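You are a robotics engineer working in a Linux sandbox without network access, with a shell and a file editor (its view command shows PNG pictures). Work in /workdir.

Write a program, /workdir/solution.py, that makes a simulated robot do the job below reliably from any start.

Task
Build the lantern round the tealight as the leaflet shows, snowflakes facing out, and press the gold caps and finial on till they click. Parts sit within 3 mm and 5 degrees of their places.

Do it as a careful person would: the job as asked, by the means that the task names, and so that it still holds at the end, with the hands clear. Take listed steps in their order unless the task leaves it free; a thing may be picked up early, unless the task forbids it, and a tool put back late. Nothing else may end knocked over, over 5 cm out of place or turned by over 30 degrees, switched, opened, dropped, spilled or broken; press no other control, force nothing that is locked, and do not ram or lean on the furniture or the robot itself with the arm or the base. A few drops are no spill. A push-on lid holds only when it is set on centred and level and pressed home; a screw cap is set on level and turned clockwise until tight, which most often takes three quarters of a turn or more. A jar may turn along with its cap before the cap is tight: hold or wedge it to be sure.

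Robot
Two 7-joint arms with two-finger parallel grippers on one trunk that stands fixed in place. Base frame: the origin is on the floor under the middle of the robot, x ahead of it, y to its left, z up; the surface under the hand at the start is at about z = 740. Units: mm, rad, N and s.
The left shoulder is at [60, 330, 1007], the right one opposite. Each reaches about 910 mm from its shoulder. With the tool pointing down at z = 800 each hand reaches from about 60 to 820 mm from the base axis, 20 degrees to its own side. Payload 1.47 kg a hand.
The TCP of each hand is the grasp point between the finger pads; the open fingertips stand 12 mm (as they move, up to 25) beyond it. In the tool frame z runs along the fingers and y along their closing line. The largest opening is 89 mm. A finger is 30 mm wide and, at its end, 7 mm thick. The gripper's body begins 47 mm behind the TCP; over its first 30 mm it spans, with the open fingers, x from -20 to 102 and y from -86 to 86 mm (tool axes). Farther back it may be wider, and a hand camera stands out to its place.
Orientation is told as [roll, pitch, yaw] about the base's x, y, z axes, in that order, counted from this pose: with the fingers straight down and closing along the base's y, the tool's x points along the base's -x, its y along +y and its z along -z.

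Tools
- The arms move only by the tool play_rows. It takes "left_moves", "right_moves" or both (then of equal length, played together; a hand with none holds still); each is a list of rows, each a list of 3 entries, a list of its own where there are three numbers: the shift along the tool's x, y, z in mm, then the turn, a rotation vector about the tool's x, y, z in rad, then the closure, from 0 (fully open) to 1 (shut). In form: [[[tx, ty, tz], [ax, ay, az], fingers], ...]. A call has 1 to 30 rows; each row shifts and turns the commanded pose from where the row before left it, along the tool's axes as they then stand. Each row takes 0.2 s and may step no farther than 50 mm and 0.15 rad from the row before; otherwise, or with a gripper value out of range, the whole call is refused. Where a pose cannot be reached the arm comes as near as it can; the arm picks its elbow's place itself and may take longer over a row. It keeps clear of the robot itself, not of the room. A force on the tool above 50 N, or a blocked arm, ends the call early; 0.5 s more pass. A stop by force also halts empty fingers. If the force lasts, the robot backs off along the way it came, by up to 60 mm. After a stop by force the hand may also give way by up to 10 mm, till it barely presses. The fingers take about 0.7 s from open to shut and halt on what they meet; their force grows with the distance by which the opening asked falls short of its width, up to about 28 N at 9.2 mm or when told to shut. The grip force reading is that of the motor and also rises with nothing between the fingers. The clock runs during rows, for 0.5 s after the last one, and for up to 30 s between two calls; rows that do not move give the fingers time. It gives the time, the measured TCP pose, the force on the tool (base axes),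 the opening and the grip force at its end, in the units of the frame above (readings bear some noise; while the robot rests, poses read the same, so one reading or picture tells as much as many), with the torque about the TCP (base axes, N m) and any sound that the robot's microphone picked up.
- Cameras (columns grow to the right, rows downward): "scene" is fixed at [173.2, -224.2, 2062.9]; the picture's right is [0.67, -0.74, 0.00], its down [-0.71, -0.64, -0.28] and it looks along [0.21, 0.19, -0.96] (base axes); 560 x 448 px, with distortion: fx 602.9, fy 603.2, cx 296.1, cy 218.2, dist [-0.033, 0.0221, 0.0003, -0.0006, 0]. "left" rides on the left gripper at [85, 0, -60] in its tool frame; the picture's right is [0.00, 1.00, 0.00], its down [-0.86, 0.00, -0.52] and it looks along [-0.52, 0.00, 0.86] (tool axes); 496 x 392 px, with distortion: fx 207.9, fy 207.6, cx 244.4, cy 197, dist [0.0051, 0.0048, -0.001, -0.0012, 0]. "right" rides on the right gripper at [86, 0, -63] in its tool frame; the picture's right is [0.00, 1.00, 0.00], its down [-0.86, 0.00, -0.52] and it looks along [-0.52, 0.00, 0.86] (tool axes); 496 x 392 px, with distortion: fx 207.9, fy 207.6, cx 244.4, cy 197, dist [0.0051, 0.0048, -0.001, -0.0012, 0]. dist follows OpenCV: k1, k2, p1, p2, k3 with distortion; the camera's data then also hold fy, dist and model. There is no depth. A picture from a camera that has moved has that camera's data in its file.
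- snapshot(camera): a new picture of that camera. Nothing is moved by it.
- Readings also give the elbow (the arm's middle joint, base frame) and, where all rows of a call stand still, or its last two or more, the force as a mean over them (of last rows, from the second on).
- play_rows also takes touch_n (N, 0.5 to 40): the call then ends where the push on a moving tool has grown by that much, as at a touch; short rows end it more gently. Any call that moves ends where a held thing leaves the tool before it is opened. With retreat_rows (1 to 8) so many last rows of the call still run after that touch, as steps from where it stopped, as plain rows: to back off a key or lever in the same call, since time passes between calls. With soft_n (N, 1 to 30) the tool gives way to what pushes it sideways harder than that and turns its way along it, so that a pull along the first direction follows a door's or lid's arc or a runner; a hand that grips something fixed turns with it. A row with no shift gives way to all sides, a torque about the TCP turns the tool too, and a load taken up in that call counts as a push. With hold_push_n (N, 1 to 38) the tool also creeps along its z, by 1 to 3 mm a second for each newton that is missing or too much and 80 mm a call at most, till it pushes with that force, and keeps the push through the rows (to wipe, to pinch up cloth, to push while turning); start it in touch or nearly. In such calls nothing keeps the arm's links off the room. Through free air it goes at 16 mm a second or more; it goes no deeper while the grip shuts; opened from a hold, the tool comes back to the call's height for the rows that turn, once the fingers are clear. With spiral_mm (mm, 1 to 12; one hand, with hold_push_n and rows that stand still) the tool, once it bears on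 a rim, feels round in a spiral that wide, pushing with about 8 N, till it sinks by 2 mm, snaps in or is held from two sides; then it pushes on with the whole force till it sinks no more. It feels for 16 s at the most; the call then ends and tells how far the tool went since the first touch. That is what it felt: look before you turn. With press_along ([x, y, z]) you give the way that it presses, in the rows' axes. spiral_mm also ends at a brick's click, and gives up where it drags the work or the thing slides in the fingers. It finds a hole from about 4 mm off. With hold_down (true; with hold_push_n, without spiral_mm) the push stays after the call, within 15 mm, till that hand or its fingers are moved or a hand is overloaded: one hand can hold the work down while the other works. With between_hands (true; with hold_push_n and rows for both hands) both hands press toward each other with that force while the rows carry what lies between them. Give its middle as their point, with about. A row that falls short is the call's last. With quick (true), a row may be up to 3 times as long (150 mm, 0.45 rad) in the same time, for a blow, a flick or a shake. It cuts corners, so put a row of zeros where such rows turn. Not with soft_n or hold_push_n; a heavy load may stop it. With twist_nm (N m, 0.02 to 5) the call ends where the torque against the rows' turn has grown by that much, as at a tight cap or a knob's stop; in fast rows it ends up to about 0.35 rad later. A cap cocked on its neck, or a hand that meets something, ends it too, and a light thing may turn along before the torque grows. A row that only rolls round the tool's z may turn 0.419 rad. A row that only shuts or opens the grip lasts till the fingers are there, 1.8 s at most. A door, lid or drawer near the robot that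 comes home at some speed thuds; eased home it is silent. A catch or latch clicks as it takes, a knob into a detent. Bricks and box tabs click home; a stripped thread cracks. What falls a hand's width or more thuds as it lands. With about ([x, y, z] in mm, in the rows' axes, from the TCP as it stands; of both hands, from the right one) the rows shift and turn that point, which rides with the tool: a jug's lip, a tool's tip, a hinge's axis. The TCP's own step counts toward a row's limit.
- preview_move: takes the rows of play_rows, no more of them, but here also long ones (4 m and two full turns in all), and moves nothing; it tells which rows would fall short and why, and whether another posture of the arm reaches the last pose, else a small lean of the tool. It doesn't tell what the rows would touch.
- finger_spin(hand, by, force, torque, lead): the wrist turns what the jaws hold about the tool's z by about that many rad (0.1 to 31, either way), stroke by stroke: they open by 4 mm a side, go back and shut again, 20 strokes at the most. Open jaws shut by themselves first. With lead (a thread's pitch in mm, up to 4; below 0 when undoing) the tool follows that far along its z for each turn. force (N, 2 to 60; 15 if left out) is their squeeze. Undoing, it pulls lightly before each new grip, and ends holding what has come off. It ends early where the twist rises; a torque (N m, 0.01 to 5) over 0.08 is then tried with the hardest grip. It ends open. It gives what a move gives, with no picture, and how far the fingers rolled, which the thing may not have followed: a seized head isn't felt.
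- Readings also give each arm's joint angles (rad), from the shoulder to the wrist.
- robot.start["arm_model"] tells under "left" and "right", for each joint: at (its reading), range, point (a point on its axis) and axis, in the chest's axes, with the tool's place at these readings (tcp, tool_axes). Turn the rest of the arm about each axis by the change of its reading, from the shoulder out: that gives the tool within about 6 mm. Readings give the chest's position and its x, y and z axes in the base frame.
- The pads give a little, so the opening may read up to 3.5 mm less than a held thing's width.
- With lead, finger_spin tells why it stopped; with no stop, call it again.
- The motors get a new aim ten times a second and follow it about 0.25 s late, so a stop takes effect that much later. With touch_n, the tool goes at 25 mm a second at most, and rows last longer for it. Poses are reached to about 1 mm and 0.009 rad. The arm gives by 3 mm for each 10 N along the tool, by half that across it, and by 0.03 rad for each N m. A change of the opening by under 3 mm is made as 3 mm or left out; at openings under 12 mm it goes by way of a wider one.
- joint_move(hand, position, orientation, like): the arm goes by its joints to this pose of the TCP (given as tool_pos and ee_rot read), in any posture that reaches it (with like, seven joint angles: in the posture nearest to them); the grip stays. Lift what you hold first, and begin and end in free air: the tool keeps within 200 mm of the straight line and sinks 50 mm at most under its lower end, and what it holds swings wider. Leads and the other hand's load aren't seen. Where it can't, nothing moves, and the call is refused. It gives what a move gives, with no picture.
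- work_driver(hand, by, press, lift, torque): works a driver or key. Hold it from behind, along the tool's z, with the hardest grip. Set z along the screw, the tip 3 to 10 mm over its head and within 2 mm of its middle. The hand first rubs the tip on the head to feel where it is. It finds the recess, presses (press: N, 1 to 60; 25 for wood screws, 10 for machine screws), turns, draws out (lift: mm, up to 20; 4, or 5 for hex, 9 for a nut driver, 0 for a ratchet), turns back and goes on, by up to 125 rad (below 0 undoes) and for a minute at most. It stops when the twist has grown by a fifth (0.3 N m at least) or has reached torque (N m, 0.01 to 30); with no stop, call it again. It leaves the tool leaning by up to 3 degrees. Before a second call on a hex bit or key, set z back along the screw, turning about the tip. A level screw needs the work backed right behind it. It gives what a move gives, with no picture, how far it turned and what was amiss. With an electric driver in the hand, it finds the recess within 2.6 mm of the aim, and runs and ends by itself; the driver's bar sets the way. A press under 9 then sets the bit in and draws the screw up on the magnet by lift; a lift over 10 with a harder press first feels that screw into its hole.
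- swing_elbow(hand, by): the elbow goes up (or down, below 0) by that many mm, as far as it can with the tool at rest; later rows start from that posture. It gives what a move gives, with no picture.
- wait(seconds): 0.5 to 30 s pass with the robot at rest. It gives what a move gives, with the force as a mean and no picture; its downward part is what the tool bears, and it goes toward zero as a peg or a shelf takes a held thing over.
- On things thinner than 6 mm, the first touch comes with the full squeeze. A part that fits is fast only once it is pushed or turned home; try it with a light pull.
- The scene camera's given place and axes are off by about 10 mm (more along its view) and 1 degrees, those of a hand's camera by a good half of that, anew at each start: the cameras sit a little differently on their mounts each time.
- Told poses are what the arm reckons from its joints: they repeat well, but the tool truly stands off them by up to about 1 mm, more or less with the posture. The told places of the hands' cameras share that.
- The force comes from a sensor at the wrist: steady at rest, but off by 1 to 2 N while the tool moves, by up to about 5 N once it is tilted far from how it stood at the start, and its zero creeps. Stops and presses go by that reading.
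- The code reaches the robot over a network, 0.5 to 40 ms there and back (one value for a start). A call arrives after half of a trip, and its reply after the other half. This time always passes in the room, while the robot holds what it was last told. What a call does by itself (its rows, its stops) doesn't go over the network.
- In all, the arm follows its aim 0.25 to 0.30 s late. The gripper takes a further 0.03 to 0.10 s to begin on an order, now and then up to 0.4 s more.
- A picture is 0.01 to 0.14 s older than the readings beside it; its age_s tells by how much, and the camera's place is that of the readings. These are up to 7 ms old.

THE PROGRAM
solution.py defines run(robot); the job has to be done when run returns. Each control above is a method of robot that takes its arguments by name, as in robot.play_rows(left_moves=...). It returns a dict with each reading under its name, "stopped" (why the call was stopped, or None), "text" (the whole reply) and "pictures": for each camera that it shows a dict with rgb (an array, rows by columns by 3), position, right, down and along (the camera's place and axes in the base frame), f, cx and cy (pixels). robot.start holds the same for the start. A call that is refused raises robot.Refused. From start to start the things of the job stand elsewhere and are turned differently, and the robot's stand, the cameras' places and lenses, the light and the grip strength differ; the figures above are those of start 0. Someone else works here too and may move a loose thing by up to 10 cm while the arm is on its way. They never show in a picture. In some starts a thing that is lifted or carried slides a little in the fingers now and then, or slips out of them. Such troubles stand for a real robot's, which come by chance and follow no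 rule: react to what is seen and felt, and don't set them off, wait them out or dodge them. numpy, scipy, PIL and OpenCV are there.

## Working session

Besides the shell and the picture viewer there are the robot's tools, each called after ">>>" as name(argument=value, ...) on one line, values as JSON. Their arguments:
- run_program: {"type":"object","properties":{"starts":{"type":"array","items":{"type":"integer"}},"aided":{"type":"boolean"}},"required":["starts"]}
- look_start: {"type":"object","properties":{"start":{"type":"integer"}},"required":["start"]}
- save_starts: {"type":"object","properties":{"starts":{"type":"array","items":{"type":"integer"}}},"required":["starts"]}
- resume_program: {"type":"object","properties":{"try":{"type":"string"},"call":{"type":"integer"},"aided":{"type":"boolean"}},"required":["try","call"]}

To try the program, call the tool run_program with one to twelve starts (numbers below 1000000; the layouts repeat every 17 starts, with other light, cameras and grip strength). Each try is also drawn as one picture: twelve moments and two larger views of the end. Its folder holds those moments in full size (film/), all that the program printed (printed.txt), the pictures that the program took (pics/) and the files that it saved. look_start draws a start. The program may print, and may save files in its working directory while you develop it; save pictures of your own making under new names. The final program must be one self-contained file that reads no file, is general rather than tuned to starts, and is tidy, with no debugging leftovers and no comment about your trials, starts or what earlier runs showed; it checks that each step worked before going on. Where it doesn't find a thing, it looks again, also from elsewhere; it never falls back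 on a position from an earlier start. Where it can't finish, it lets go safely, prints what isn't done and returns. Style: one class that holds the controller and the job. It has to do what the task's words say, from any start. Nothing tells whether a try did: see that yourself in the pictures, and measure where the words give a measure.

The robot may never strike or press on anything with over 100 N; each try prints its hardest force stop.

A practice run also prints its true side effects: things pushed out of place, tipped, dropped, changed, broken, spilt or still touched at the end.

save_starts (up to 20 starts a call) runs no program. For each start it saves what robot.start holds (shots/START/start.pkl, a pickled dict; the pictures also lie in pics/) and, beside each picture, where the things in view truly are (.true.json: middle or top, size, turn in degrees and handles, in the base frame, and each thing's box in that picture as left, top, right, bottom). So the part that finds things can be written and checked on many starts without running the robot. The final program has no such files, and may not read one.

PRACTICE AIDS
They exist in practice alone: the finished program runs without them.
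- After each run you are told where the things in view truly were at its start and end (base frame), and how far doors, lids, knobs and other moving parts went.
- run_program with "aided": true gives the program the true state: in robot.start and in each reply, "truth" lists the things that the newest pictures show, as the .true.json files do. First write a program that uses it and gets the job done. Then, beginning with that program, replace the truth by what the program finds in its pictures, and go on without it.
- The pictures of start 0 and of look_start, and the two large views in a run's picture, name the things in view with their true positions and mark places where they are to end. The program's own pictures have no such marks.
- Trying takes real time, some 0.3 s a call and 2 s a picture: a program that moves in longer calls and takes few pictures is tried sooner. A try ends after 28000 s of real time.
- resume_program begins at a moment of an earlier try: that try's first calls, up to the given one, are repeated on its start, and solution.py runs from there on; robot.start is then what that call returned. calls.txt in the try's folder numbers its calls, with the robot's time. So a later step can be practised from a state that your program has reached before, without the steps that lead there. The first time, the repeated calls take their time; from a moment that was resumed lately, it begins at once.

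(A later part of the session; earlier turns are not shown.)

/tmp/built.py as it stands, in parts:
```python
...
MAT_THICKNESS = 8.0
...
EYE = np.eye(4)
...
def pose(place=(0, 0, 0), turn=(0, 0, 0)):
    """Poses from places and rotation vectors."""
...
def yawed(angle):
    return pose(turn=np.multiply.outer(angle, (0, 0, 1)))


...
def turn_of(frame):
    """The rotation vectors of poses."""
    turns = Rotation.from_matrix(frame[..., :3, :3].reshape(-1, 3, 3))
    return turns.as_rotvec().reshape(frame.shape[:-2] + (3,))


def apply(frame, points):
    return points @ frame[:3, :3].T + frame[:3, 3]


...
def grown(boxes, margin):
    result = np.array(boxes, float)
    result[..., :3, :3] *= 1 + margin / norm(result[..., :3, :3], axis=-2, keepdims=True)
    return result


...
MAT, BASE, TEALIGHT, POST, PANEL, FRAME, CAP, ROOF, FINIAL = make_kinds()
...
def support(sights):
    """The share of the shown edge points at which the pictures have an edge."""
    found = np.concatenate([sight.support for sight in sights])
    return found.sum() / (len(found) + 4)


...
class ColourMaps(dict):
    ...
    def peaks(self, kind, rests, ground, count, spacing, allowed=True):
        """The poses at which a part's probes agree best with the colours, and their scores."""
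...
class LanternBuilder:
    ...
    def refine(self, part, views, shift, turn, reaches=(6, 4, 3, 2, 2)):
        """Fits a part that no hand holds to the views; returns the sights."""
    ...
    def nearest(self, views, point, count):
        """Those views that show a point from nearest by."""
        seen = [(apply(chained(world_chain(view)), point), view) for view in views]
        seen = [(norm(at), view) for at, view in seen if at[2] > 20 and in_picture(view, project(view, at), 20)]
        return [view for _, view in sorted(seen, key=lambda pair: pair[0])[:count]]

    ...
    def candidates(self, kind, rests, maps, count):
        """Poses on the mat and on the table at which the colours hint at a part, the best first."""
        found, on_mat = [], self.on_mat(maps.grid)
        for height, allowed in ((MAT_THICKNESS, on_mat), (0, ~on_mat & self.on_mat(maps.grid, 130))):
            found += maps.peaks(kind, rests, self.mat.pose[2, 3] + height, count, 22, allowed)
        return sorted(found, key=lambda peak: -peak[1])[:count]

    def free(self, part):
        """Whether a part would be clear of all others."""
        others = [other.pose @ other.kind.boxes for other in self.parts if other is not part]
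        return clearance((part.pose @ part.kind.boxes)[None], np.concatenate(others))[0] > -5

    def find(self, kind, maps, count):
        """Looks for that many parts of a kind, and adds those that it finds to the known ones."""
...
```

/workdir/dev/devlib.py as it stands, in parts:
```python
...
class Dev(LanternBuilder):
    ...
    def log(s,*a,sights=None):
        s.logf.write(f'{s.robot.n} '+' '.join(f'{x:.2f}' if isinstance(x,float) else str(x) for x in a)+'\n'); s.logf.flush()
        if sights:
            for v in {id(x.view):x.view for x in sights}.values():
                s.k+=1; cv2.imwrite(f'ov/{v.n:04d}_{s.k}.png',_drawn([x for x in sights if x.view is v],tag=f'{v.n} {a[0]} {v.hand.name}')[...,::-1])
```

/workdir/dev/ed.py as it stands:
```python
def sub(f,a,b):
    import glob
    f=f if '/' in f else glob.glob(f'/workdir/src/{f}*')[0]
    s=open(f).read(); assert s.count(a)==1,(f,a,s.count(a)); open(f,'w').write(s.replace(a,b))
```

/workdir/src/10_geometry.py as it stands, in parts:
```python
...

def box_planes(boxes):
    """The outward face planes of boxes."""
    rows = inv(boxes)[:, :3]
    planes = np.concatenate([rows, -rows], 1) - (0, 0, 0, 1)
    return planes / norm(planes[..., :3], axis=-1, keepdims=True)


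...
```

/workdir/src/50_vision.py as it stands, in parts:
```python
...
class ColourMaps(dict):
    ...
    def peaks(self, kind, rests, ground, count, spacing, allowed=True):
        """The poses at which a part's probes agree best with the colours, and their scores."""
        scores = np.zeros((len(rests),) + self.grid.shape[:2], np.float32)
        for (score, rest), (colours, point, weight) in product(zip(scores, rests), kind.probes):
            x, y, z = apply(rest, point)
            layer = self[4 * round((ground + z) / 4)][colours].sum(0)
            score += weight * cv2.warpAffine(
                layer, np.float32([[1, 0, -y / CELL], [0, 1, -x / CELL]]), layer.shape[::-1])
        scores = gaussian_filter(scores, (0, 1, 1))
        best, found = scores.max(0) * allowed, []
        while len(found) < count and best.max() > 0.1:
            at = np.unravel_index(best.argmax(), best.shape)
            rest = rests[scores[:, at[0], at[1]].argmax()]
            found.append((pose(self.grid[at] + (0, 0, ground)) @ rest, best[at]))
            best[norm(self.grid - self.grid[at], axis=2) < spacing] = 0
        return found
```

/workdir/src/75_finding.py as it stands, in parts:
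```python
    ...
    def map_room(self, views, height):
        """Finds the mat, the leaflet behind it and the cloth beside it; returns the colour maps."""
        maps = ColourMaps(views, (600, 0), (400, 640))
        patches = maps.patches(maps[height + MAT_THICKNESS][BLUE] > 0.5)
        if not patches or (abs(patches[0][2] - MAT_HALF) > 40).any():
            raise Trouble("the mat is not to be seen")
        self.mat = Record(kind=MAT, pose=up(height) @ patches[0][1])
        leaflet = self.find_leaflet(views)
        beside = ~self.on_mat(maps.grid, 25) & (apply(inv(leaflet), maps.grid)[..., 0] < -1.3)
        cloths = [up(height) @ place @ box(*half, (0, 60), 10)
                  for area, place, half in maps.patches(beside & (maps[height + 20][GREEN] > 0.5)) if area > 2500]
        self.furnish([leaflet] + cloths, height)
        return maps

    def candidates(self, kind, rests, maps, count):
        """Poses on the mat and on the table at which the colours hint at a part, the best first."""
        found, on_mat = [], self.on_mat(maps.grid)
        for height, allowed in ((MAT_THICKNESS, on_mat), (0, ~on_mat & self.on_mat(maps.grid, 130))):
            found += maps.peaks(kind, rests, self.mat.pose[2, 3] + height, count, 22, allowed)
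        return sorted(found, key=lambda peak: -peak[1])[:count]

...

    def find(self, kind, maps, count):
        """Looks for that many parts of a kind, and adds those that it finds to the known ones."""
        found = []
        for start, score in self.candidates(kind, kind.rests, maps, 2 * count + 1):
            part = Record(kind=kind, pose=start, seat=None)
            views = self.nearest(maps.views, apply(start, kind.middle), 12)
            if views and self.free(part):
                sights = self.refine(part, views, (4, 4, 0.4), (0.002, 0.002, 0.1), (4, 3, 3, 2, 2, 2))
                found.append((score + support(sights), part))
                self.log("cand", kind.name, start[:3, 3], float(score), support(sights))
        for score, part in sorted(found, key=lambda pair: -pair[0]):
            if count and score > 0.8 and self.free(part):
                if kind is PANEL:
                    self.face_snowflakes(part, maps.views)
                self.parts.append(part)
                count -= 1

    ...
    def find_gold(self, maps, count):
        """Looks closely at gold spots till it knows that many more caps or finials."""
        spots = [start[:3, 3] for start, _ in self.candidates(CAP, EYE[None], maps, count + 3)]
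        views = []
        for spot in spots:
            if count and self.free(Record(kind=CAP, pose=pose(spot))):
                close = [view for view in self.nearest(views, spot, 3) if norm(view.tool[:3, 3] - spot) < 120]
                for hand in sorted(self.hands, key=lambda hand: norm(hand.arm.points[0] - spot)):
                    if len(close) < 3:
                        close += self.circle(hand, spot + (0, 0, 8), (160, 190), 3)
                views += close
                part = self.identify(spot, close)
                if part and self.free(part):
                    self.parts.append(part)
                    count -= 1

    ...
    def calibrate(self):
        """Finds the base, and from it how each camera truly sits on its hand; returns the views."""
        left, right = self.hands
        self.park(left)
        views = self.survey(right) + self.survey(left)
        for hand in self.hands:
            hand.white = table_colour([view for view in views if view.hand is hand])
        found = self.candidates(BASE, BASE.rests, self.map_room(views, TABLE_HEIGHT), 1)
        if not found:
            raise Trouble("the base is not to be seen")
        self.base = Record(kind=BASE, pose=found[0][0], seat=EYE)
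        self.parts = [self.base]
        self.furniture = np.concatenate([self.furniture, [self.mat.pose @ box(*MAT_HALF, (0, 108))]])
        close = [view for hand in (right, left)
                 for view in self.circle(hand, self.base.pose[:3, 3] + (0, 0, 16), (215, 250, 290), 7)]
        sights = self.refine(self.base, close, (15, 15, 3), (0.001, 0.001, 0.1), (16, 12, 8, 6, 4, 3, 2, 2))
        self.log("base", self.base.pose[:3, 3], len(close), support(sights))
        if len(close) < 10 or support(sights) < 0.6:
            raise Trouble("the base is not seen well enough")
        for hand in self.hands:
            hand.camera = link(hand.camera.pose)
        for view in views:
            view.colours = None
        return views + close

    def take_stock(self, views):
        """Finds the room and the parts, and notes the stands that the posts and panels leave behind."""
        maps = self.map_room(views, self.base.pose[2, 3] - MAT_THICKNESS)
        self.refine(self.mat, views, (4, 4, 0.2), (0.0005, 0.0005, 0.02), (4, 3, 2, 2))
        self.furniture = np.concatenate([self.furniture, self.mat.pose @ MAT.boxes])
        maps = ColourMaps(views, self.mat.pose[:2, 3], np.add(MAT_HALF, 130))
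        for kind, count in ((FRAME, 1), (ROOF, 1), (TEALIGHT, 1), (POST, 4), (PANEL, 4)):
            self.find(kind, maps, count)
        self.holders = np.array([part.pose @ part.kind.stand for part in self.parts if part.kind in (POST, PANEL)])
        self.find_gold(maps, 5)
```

View /workdir/pics/a.png

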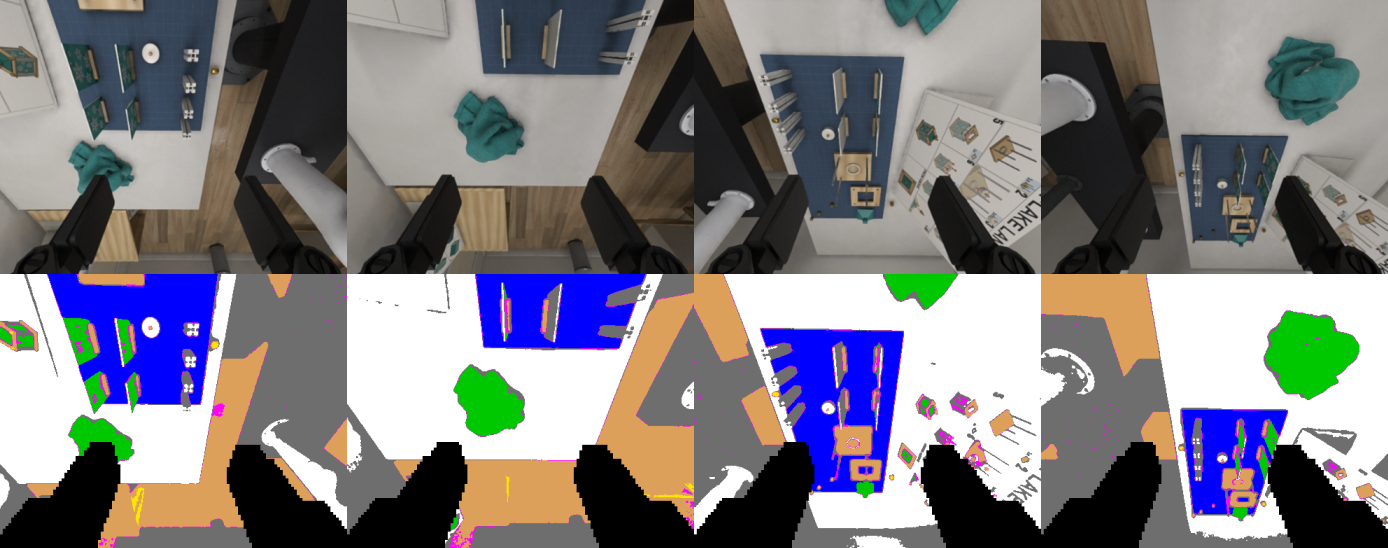

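```bash
cd /workdir/dev; python - <<'E'
from ed import sub
sub('50','''        """The poses at which a part's probes agree best with the colours, and their scores."""''',
'''        """Where a part's probes agree best with the colours: the three best poses there, and a score."""''')
sub('50','''            rest = rests[scores[:, at[0], at[1]].argmax()]
            found.append((pose(self.grid[at] + (0, 0, ground)) @ rest, best[at]))''','''            likely = rests[scores[:, at[0], at[1]].argsort()[:-4:-1]]
            found.append((pose(self.grid[at] + (0, 0, ground)) @ likely, best[at]))''')
sub('75','''        beside = ~self.on_mat(maps.grid, 25) & (apply(inv(leaflet), maps.grid)[..., 0] < -1.3)
''','''        beside = ~self.on_mat(maps.grid, 25) & ~within(maps.grid + (0, 0, height + 20), grown(leaflet, 25)[None])
''')
sub('10','''def box_planes(''','''def within(points, boxes):
    """Which points lie in any of the boxes."""
    return np.any([(abs(apply(inv(block), points)) < 1).all(-1) for block in boxes], 0)


def box_planes(''')
sub('75','''    def candidates(self, kind, rests, maps, count):
        """Poses on the mat and on the table at which the colours hint at a part, the best first."""
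        found, on_mat = [], self.on_mat(maps.grid)
        for height, allowed in ((MAT_THICKNESS, on_mat), (0, ~on_mat & self.on_mat(maps.grid, 130))):
            found += maps.peaks(kind, rests, self.mat.pose[2, 3] + height, count, 22, allowed)
''','''    def candidates(self, kind, rests, maps, count, beyond=0):
        """Where on the mat, or that far beyond it, the colours hint at a part; the best first."""
        found, on_mat, table = [], self.on_mat(maps.grid), self.mat.pose[2, 3]
        around = self.on_mat(maps.grid, beyond) & ~within(maps.grid + (0, 0, table + 2), self.furniture)
        for height, allowed in ((MAT_THICKNESS, on_mat), (0, around & ~on_mat)):
            if allowed.any():
                found += maps.peaks(kind, yawed(turn_of(self.mat.pose)[2]) @ rests, table + height,
                                    count, 22, allowed)
''')
sub('75','''    def find(self, kind, maps, count):''','''    def find(self, kind, maps, count, beyond):''')
sub('75','''        for start, score in self.candidates(kind, kind.rests, maps, 2 * count + 1):
            part = Record(kind=kind, pose=start, seat=None)
            views = self.nearest(maps.views, apply(start, kind.middle), 12)
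            if views and self.free(part):
                sights = self.refine(part, views, (4, 4, 0.4), (0.002, 0.002, 0.1), (4, 3, 3, 2, 2, 2))
                found.append((score + support(sights), part))
                self.log("cand", kind.name, start[:3, 3], float(score), support(sights))
''','''        for starts, score in self.candidates(kind, kind.rests, maps, 2 * count + 1, beyond):
            views = self.nearest(maps.views, apply(starts[0], kind.middle), 10)
            for part in (Record(kind=kind, pose=start, seat=None) for start in starts):
                if views and self.free(part):
                    sights = self.refine(part, views, (4, 4, 0.4), (0.002, 0.002, 0.1), (4, 3, 2, 2, 2))
                    found.append((score + support(sights), part))
                    self.log("cand", kind.name, part.pose[:3, 3], float(score), support(sights))
''')
sub('75','''[start[:3, 3] for start, _ in self.candidates(CAP, EYE[None], maps, count + 3)]''','''[starts[0, :3, 3] for starts, _ in self.candidates(CAP, EYE[None], maps, count + 3, 130)]''')
sub('75','pose=found[0][0], seat=EYE','pose=found[0][0][0], seat=EYE')
sub('75','''        for kind, count in ((FRAME, 1), (ROOF, 1), (TEALIGHT, 1), (POST, 4), (PANEL, 4)):
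            self.find(kind, maps, count)
''','''        for kind, count, beyond in ((FRAME, 1, 130), (ROOF, 1, 130), (TEALIGHT, 1, 130), (POST, 4, 0), (PANEL, 4, 0)):
            self.find(kind, maps, count, beyond)
''')
sub('/workdir/dev/t.py','m,7)]','m,7,130)]')
E
python t.py; python t.py 2 | awk '{printf "%s;",$0}' | tr -s ' ' | sed 's/cand //g' | cut -c1-3300
```

```text
0 mat [-40.1  -0.1  -8.2] 1 cro 0.4/0 roo 0.7/0 tea 0.4/0 pos 0.5/0 pos 0.3/0 pos 0.3/1 pos 0.4/1 pan 0.5/0 pan 0.7/0 pan 0.8/0 pan 0.7/0 [0.4, 0.1, 0.3, 0.1] 14
1 mat [-40.2   0.1  -8.3] 1 cro 1.2/0 roo 1.8/0 tea 0.9/0 pos 0.9/0 pos 1.2/0 pos 1.7/1 pos 1.3/1 pan 1.1/0 pan 1.7/1 pan 0.9/1 pan 1.1/3 [0.8, 0.8, 0.3, 0.7] 11
2 mat [-40.1  -0.2  -8.3] 1 cro 0.6/0 roo 1.3/0 tea 0.5/0 pos 0.2/0 pos 0.4/0 pos 0.2/1 pos 0.3/0 pan 0.6/0 pan 0.6/0 pan 0.7/0 pan 1.1/0 [0.4, 0.1, 0.1, 0.5] 12
3 mat [-40.   -0.6  -8.2] 1 cro 0.8/0 roo 1.5/0 tea 0.7/0 pos 1.3/1 pos 1.9/0 pos 1.7/1 pos 1.7/0 pan 0.8/0 pan 0.9/0 pan 1.8/2 pan 0.9/3 [0.3, 0.3, 0.3, 0.3] 14
4 mat [-40.1  -0.2  -8.2] 2 cro 1.3/0 roo 1.7/0 tea 1.0/0 pos 0.6/0 pos 0.6/1 pos 0.7/0 pos 0.5/2 pan 0.8/1 pan 1.2/0 pan 1.1/0 pan 1.3/0 [0.4, 0.8, 0.1, 0.3] 14
5 mat [-40.   -0.4  -8.3] 1 cro 1.2/1 roo 0.8/0 tea 0.5/0 pos 0.3/0 pos 0.8/1 pos 0.7/0 pos 0.9/0 pan 0.9/0 pan 1.0/0 pan 0.7/0 pan 0.9/1 [0.1, 0.1, 0.3, 0.4] 14
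6 mat [-40.1  -0.3  -8.3] 1 cro 1.4/0 roo 0.5/0 tea 0.3/0 pos 0.6/0 pos 0.4/0 pos 0.4/0 pos 0.5/0 pan 0.7/0 pan 0.6/0 pan 0.2/0 pan 0.7/1 [0.5, 0.2, 0.2, 0.2] 13
7 mat [-40.3  -0.6  -8.2] 1 cro 0.8/0 roo 0.7/0 tea 1.0/0 pos 0.5/0 pos 1.0/0 pos 0.7/1 pos 0.6/0 pan 1.3/0 pan 1.2/0 pan 1.4/0 pan 1.0/1 [0.6, 0.3, 0.3, 0.3] 13
8 mat [-40.1  -0.6  -8.2] 1 cro 0.7/0 roo 0.7/0 tea 1.2/0 pos 1.5/0 pos 1.1/1 pos 0.9/0 pos 1.3/0 pan 1.1/0 pan 1.2/0 pan 0.9/0 pan 1.5/0 [0.4, 0.3, 0.2, 0.1] 13
9 mat [-40.5  -0.1  -8.2] 1 cro 1.4/0 roo 1.7/0 tea 1.5/0 pos 1.1/0 pos 1.9/0 pos 1.6/0 pos 1.3/2 pan 1.4/0 pan 2.0/0 pan 1.3/0 pan 1.0/0 [0.4, 0.7, 0.2, 0.2] 13
10 mat [-40.2  -0.3  -8.2] 1 cro 0.9/0 roo 1.0/0 tea 1.0/0 pos 0.7/0 pos 0.8/0 pos 0.9/0 pos 0.9/1 pan 1.1/0 pan 1.3/0 pan 0.8/0 pan 0.9/0 [0.8, 0.4, 0.4, 0.1] 14
11 mat [-40.3  -0.4  -8.2] 1 cro 0.3/0 roo 1.3/0 tea 1.0/0 pos 1.0/0 pos 0.7/0 pos 0.6/0 pos 0.8/0 pan 0.4/0 pan 0.6/0 pan 0.5/0 pan 0.5/0 [0.2, 0.2, 0.2, 0.6] 13
12 mat [-40.   -0.3  -8.2] 1 cro 0.8/0 roo 1.2/0 tea 0.9/0 pos 0.6/0 pos 0.7/0 pos 0.6/1 pos 0.4/0 pan 1.2/0 pan 1.2/0 pan 1.6/0 pan 1.2/0 [0.6, 0.3, 0.1, 0.1] 13
13 mat [-40.3  -0.1  -8.2] 1 cro 0.7/0 roo 2.0/0 tea 0.5/0 pos 0.7/1 pos 0.5/1 pos 0.9/0 pos 1.0/1 pan 0.8/0 pan 0.7/2 pan 0.7/0 pan 0.8/2 [0.8, 0.9, 0.1, 0.8] 12
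14 mat [-39.9  -0.6  -8.2] 1 cro 0.9/0 roo 1.8/0 tea 0.9/0 pos 0.7/0 pos 0.3/0 pos 0.6/0 pos 4.6/25 pan 0.7/1 pan 0.7/1 pan 0.3/0 pan 0.4/0 [0.3, 0.3, 0.1, 0.1] 12
15 mat [-39.9   0.   -8.3] 1 cro 0.9/0 roo 1.7/0 tea 0.1/0 pos 0.5/0 pos 0.6/0 pos 0.5/0 pos 0.8/0 pan 0.8/0 pan 0.9/0 pan 0.8/0 pan 1.3/1 [0.1, 0.1, 0.4, 0.5] 13
16 mat [-40.2  -0.3  -8.2] 1 cro 0.7/0 roo 1.3/0 tea 0.4/0 pos 0.5/0 pos 0.5/0 pos 0.4/0 pos 0.9/0 pan 1.6/0 pan 1.2/0 pan 1.5/0 pan 1.1/0 [0.7, 0.4, 0.4, 0.1] 13
2 mat [-40.1 -0.2 -8.3] 1 cro 0.6/0 roo 1.3/0 tea 0.5/0 pos 0.2/0 pos 0.4/0 pos 0.2/1 pos 0.3/0 pan 0.6/0 pan 0.6/0 pan 0.7/0 pan 1.1/0 [0.4, 0.1, 0.1, 0.5] 13; base [ 560.1 -119.7 748.2] 14 0.88; crown frame [ 605.5 -280. 755.5] 0.91 0.93; crown frame [ 605.2 -280. 755.5] 0.91 0.9; crown frame [ 605.5 -280. 755.5] 0.91 0.93; crown frame [ 605.4 -254. 755.6] 0.36 0.52; crown frame [ 605. -257.8 754.3] 0.36 0.29; roof [ 605.9 -411. 747.8] 0.72 0.79; roof [ 605.9 -411. 747.8] 0.72 0.79; roof [ 605.9 -411. 747.8] 0.72 0.79; roof [ 600.7 -381.7 748.3] 0.49 0.42; roof [ 601.2 -385.7 747.6] 0.49 0.32; roof [ 605.3 -383.1 748.3] 0.49 0.47; roof [ 606.8 -424.5 746.3] 0.41 0.61; roof [ 606.8 -419.7 746.5] 0.41 0.67; roof [ 606.1 -427.3 747.3] 0.41 0.3; tealight [488.8 15.3 747.6] 1.51 0.73; post [404.5 180.8 747.9] 0.57 0.51; post [405.6 178.1 747.8] 0.57 0.49; post [405. 179.9 747.9] 0.57 0.75; post [404.8 70. 747.9] 0.56 0.8; post [406.2 67. 748. ] 0.56 0.61; post [405.6 67.6 747.8] 0.56 0.61; post [404.9 126. 747.9] 0.51 0.55; post [405.2 125.3 748.1] 0.51 0.7; post [405.9 123.8 748.1] 0.51 0.57; post [404.6 14.8 748.1] 0.5 0.82; post [405.1 11.6 748.3] 0.5 0.5; post [404.5 13. 747.6] 0.5 0.51; post [533.8 186.3 747.7] 0.28 0.43; post [533.4 182.6 747.8] 0.28 0.43; post [532.7 183.6 747.6] 0.28 0.42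; post [398.8 202.1 747.4] 0.27 0.4; post [399.2 199.6 747.6] 0.27 0.45; post [397.8 200.5 747.6] 0.27 0.45; post [537.1 153.5 748. ] 0.26 0.43; post [538.6 152.5 748.2] 0.26 0.46; post [538. 151.2 748.2] 0.26 0.42; post [532.9 45.4 747.7] 0.24 0.31; post [532.2 45. 747.4] 0.24 0.31; post [533. 45.3 747.5] 0.24 0.35; post [540.4 127.1 747.8] 0.23 0.41; post [539.2 127.8 747.9] 0.23 0.42; post [539.8 127.5 747.7] 0.23 0.44; panel [538.7 40.5 747.8] 0.69 0.67; panel [536.7 40.1 747.6] 0.69 0.44; panel [536.7 40. 747.7] 0.69 0.48; panel [629.3 40.8 747.4] 0.64 0.68; panel [629.2 40.4 747.5] 0.64 0.54; panel [629.5 41.3 747.3] 0.64 0.44; panel [538.6 155.5 748.1] 0.61 0.72; panel [538.6 155.5 748. ] 0.61 0.73; panel [536.4 154.3 747.9] 0.61 0.51; panel [541.6 62.2 748.1] 0.56 0.37; panel [541. 61.2 748.2] 0.56 0.39; panel [541.8 60.5 747.8] 0.56 0.31; panel [540.2 127.7 748.2] 0.52 0.45; panel [540.7 126.5 748.7] 0.52 0.49; panel [542.8 131.6 747.7] 0.52 0.34; panel [628.7 155.3 747.3] 0.52 0.68; panel [626.2 150.8 747.8] 0.52 0.47; panel [628.2 158.2 747.6] 0.52 0.54; panel [537.7 15.8 747.9] 0.48 0.38; panel [537. 15.3 747.9] 0.48 0.24; panel [538.5 12.1 747.7] 0.48 0.29; panel [631.9 61.3 747.8] 0.48 0.44; panel [633.8 62.8 747.8] 0.48 0.37; panel [634.9 60.5 747.2] 0.48 0.42; panel [537.3 171.1 747.9] 0.47 0.5; panel [535.6 177.9 747.7] 0.47 0.33; panel [535. 177.6 747.6] 0.47 0.41; green 0.39; green 0.06; green 0.06; green 0.52; gold [0.72, 0.67, 0.64, 0.62, 0.57, 0.37, 0.15];
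```

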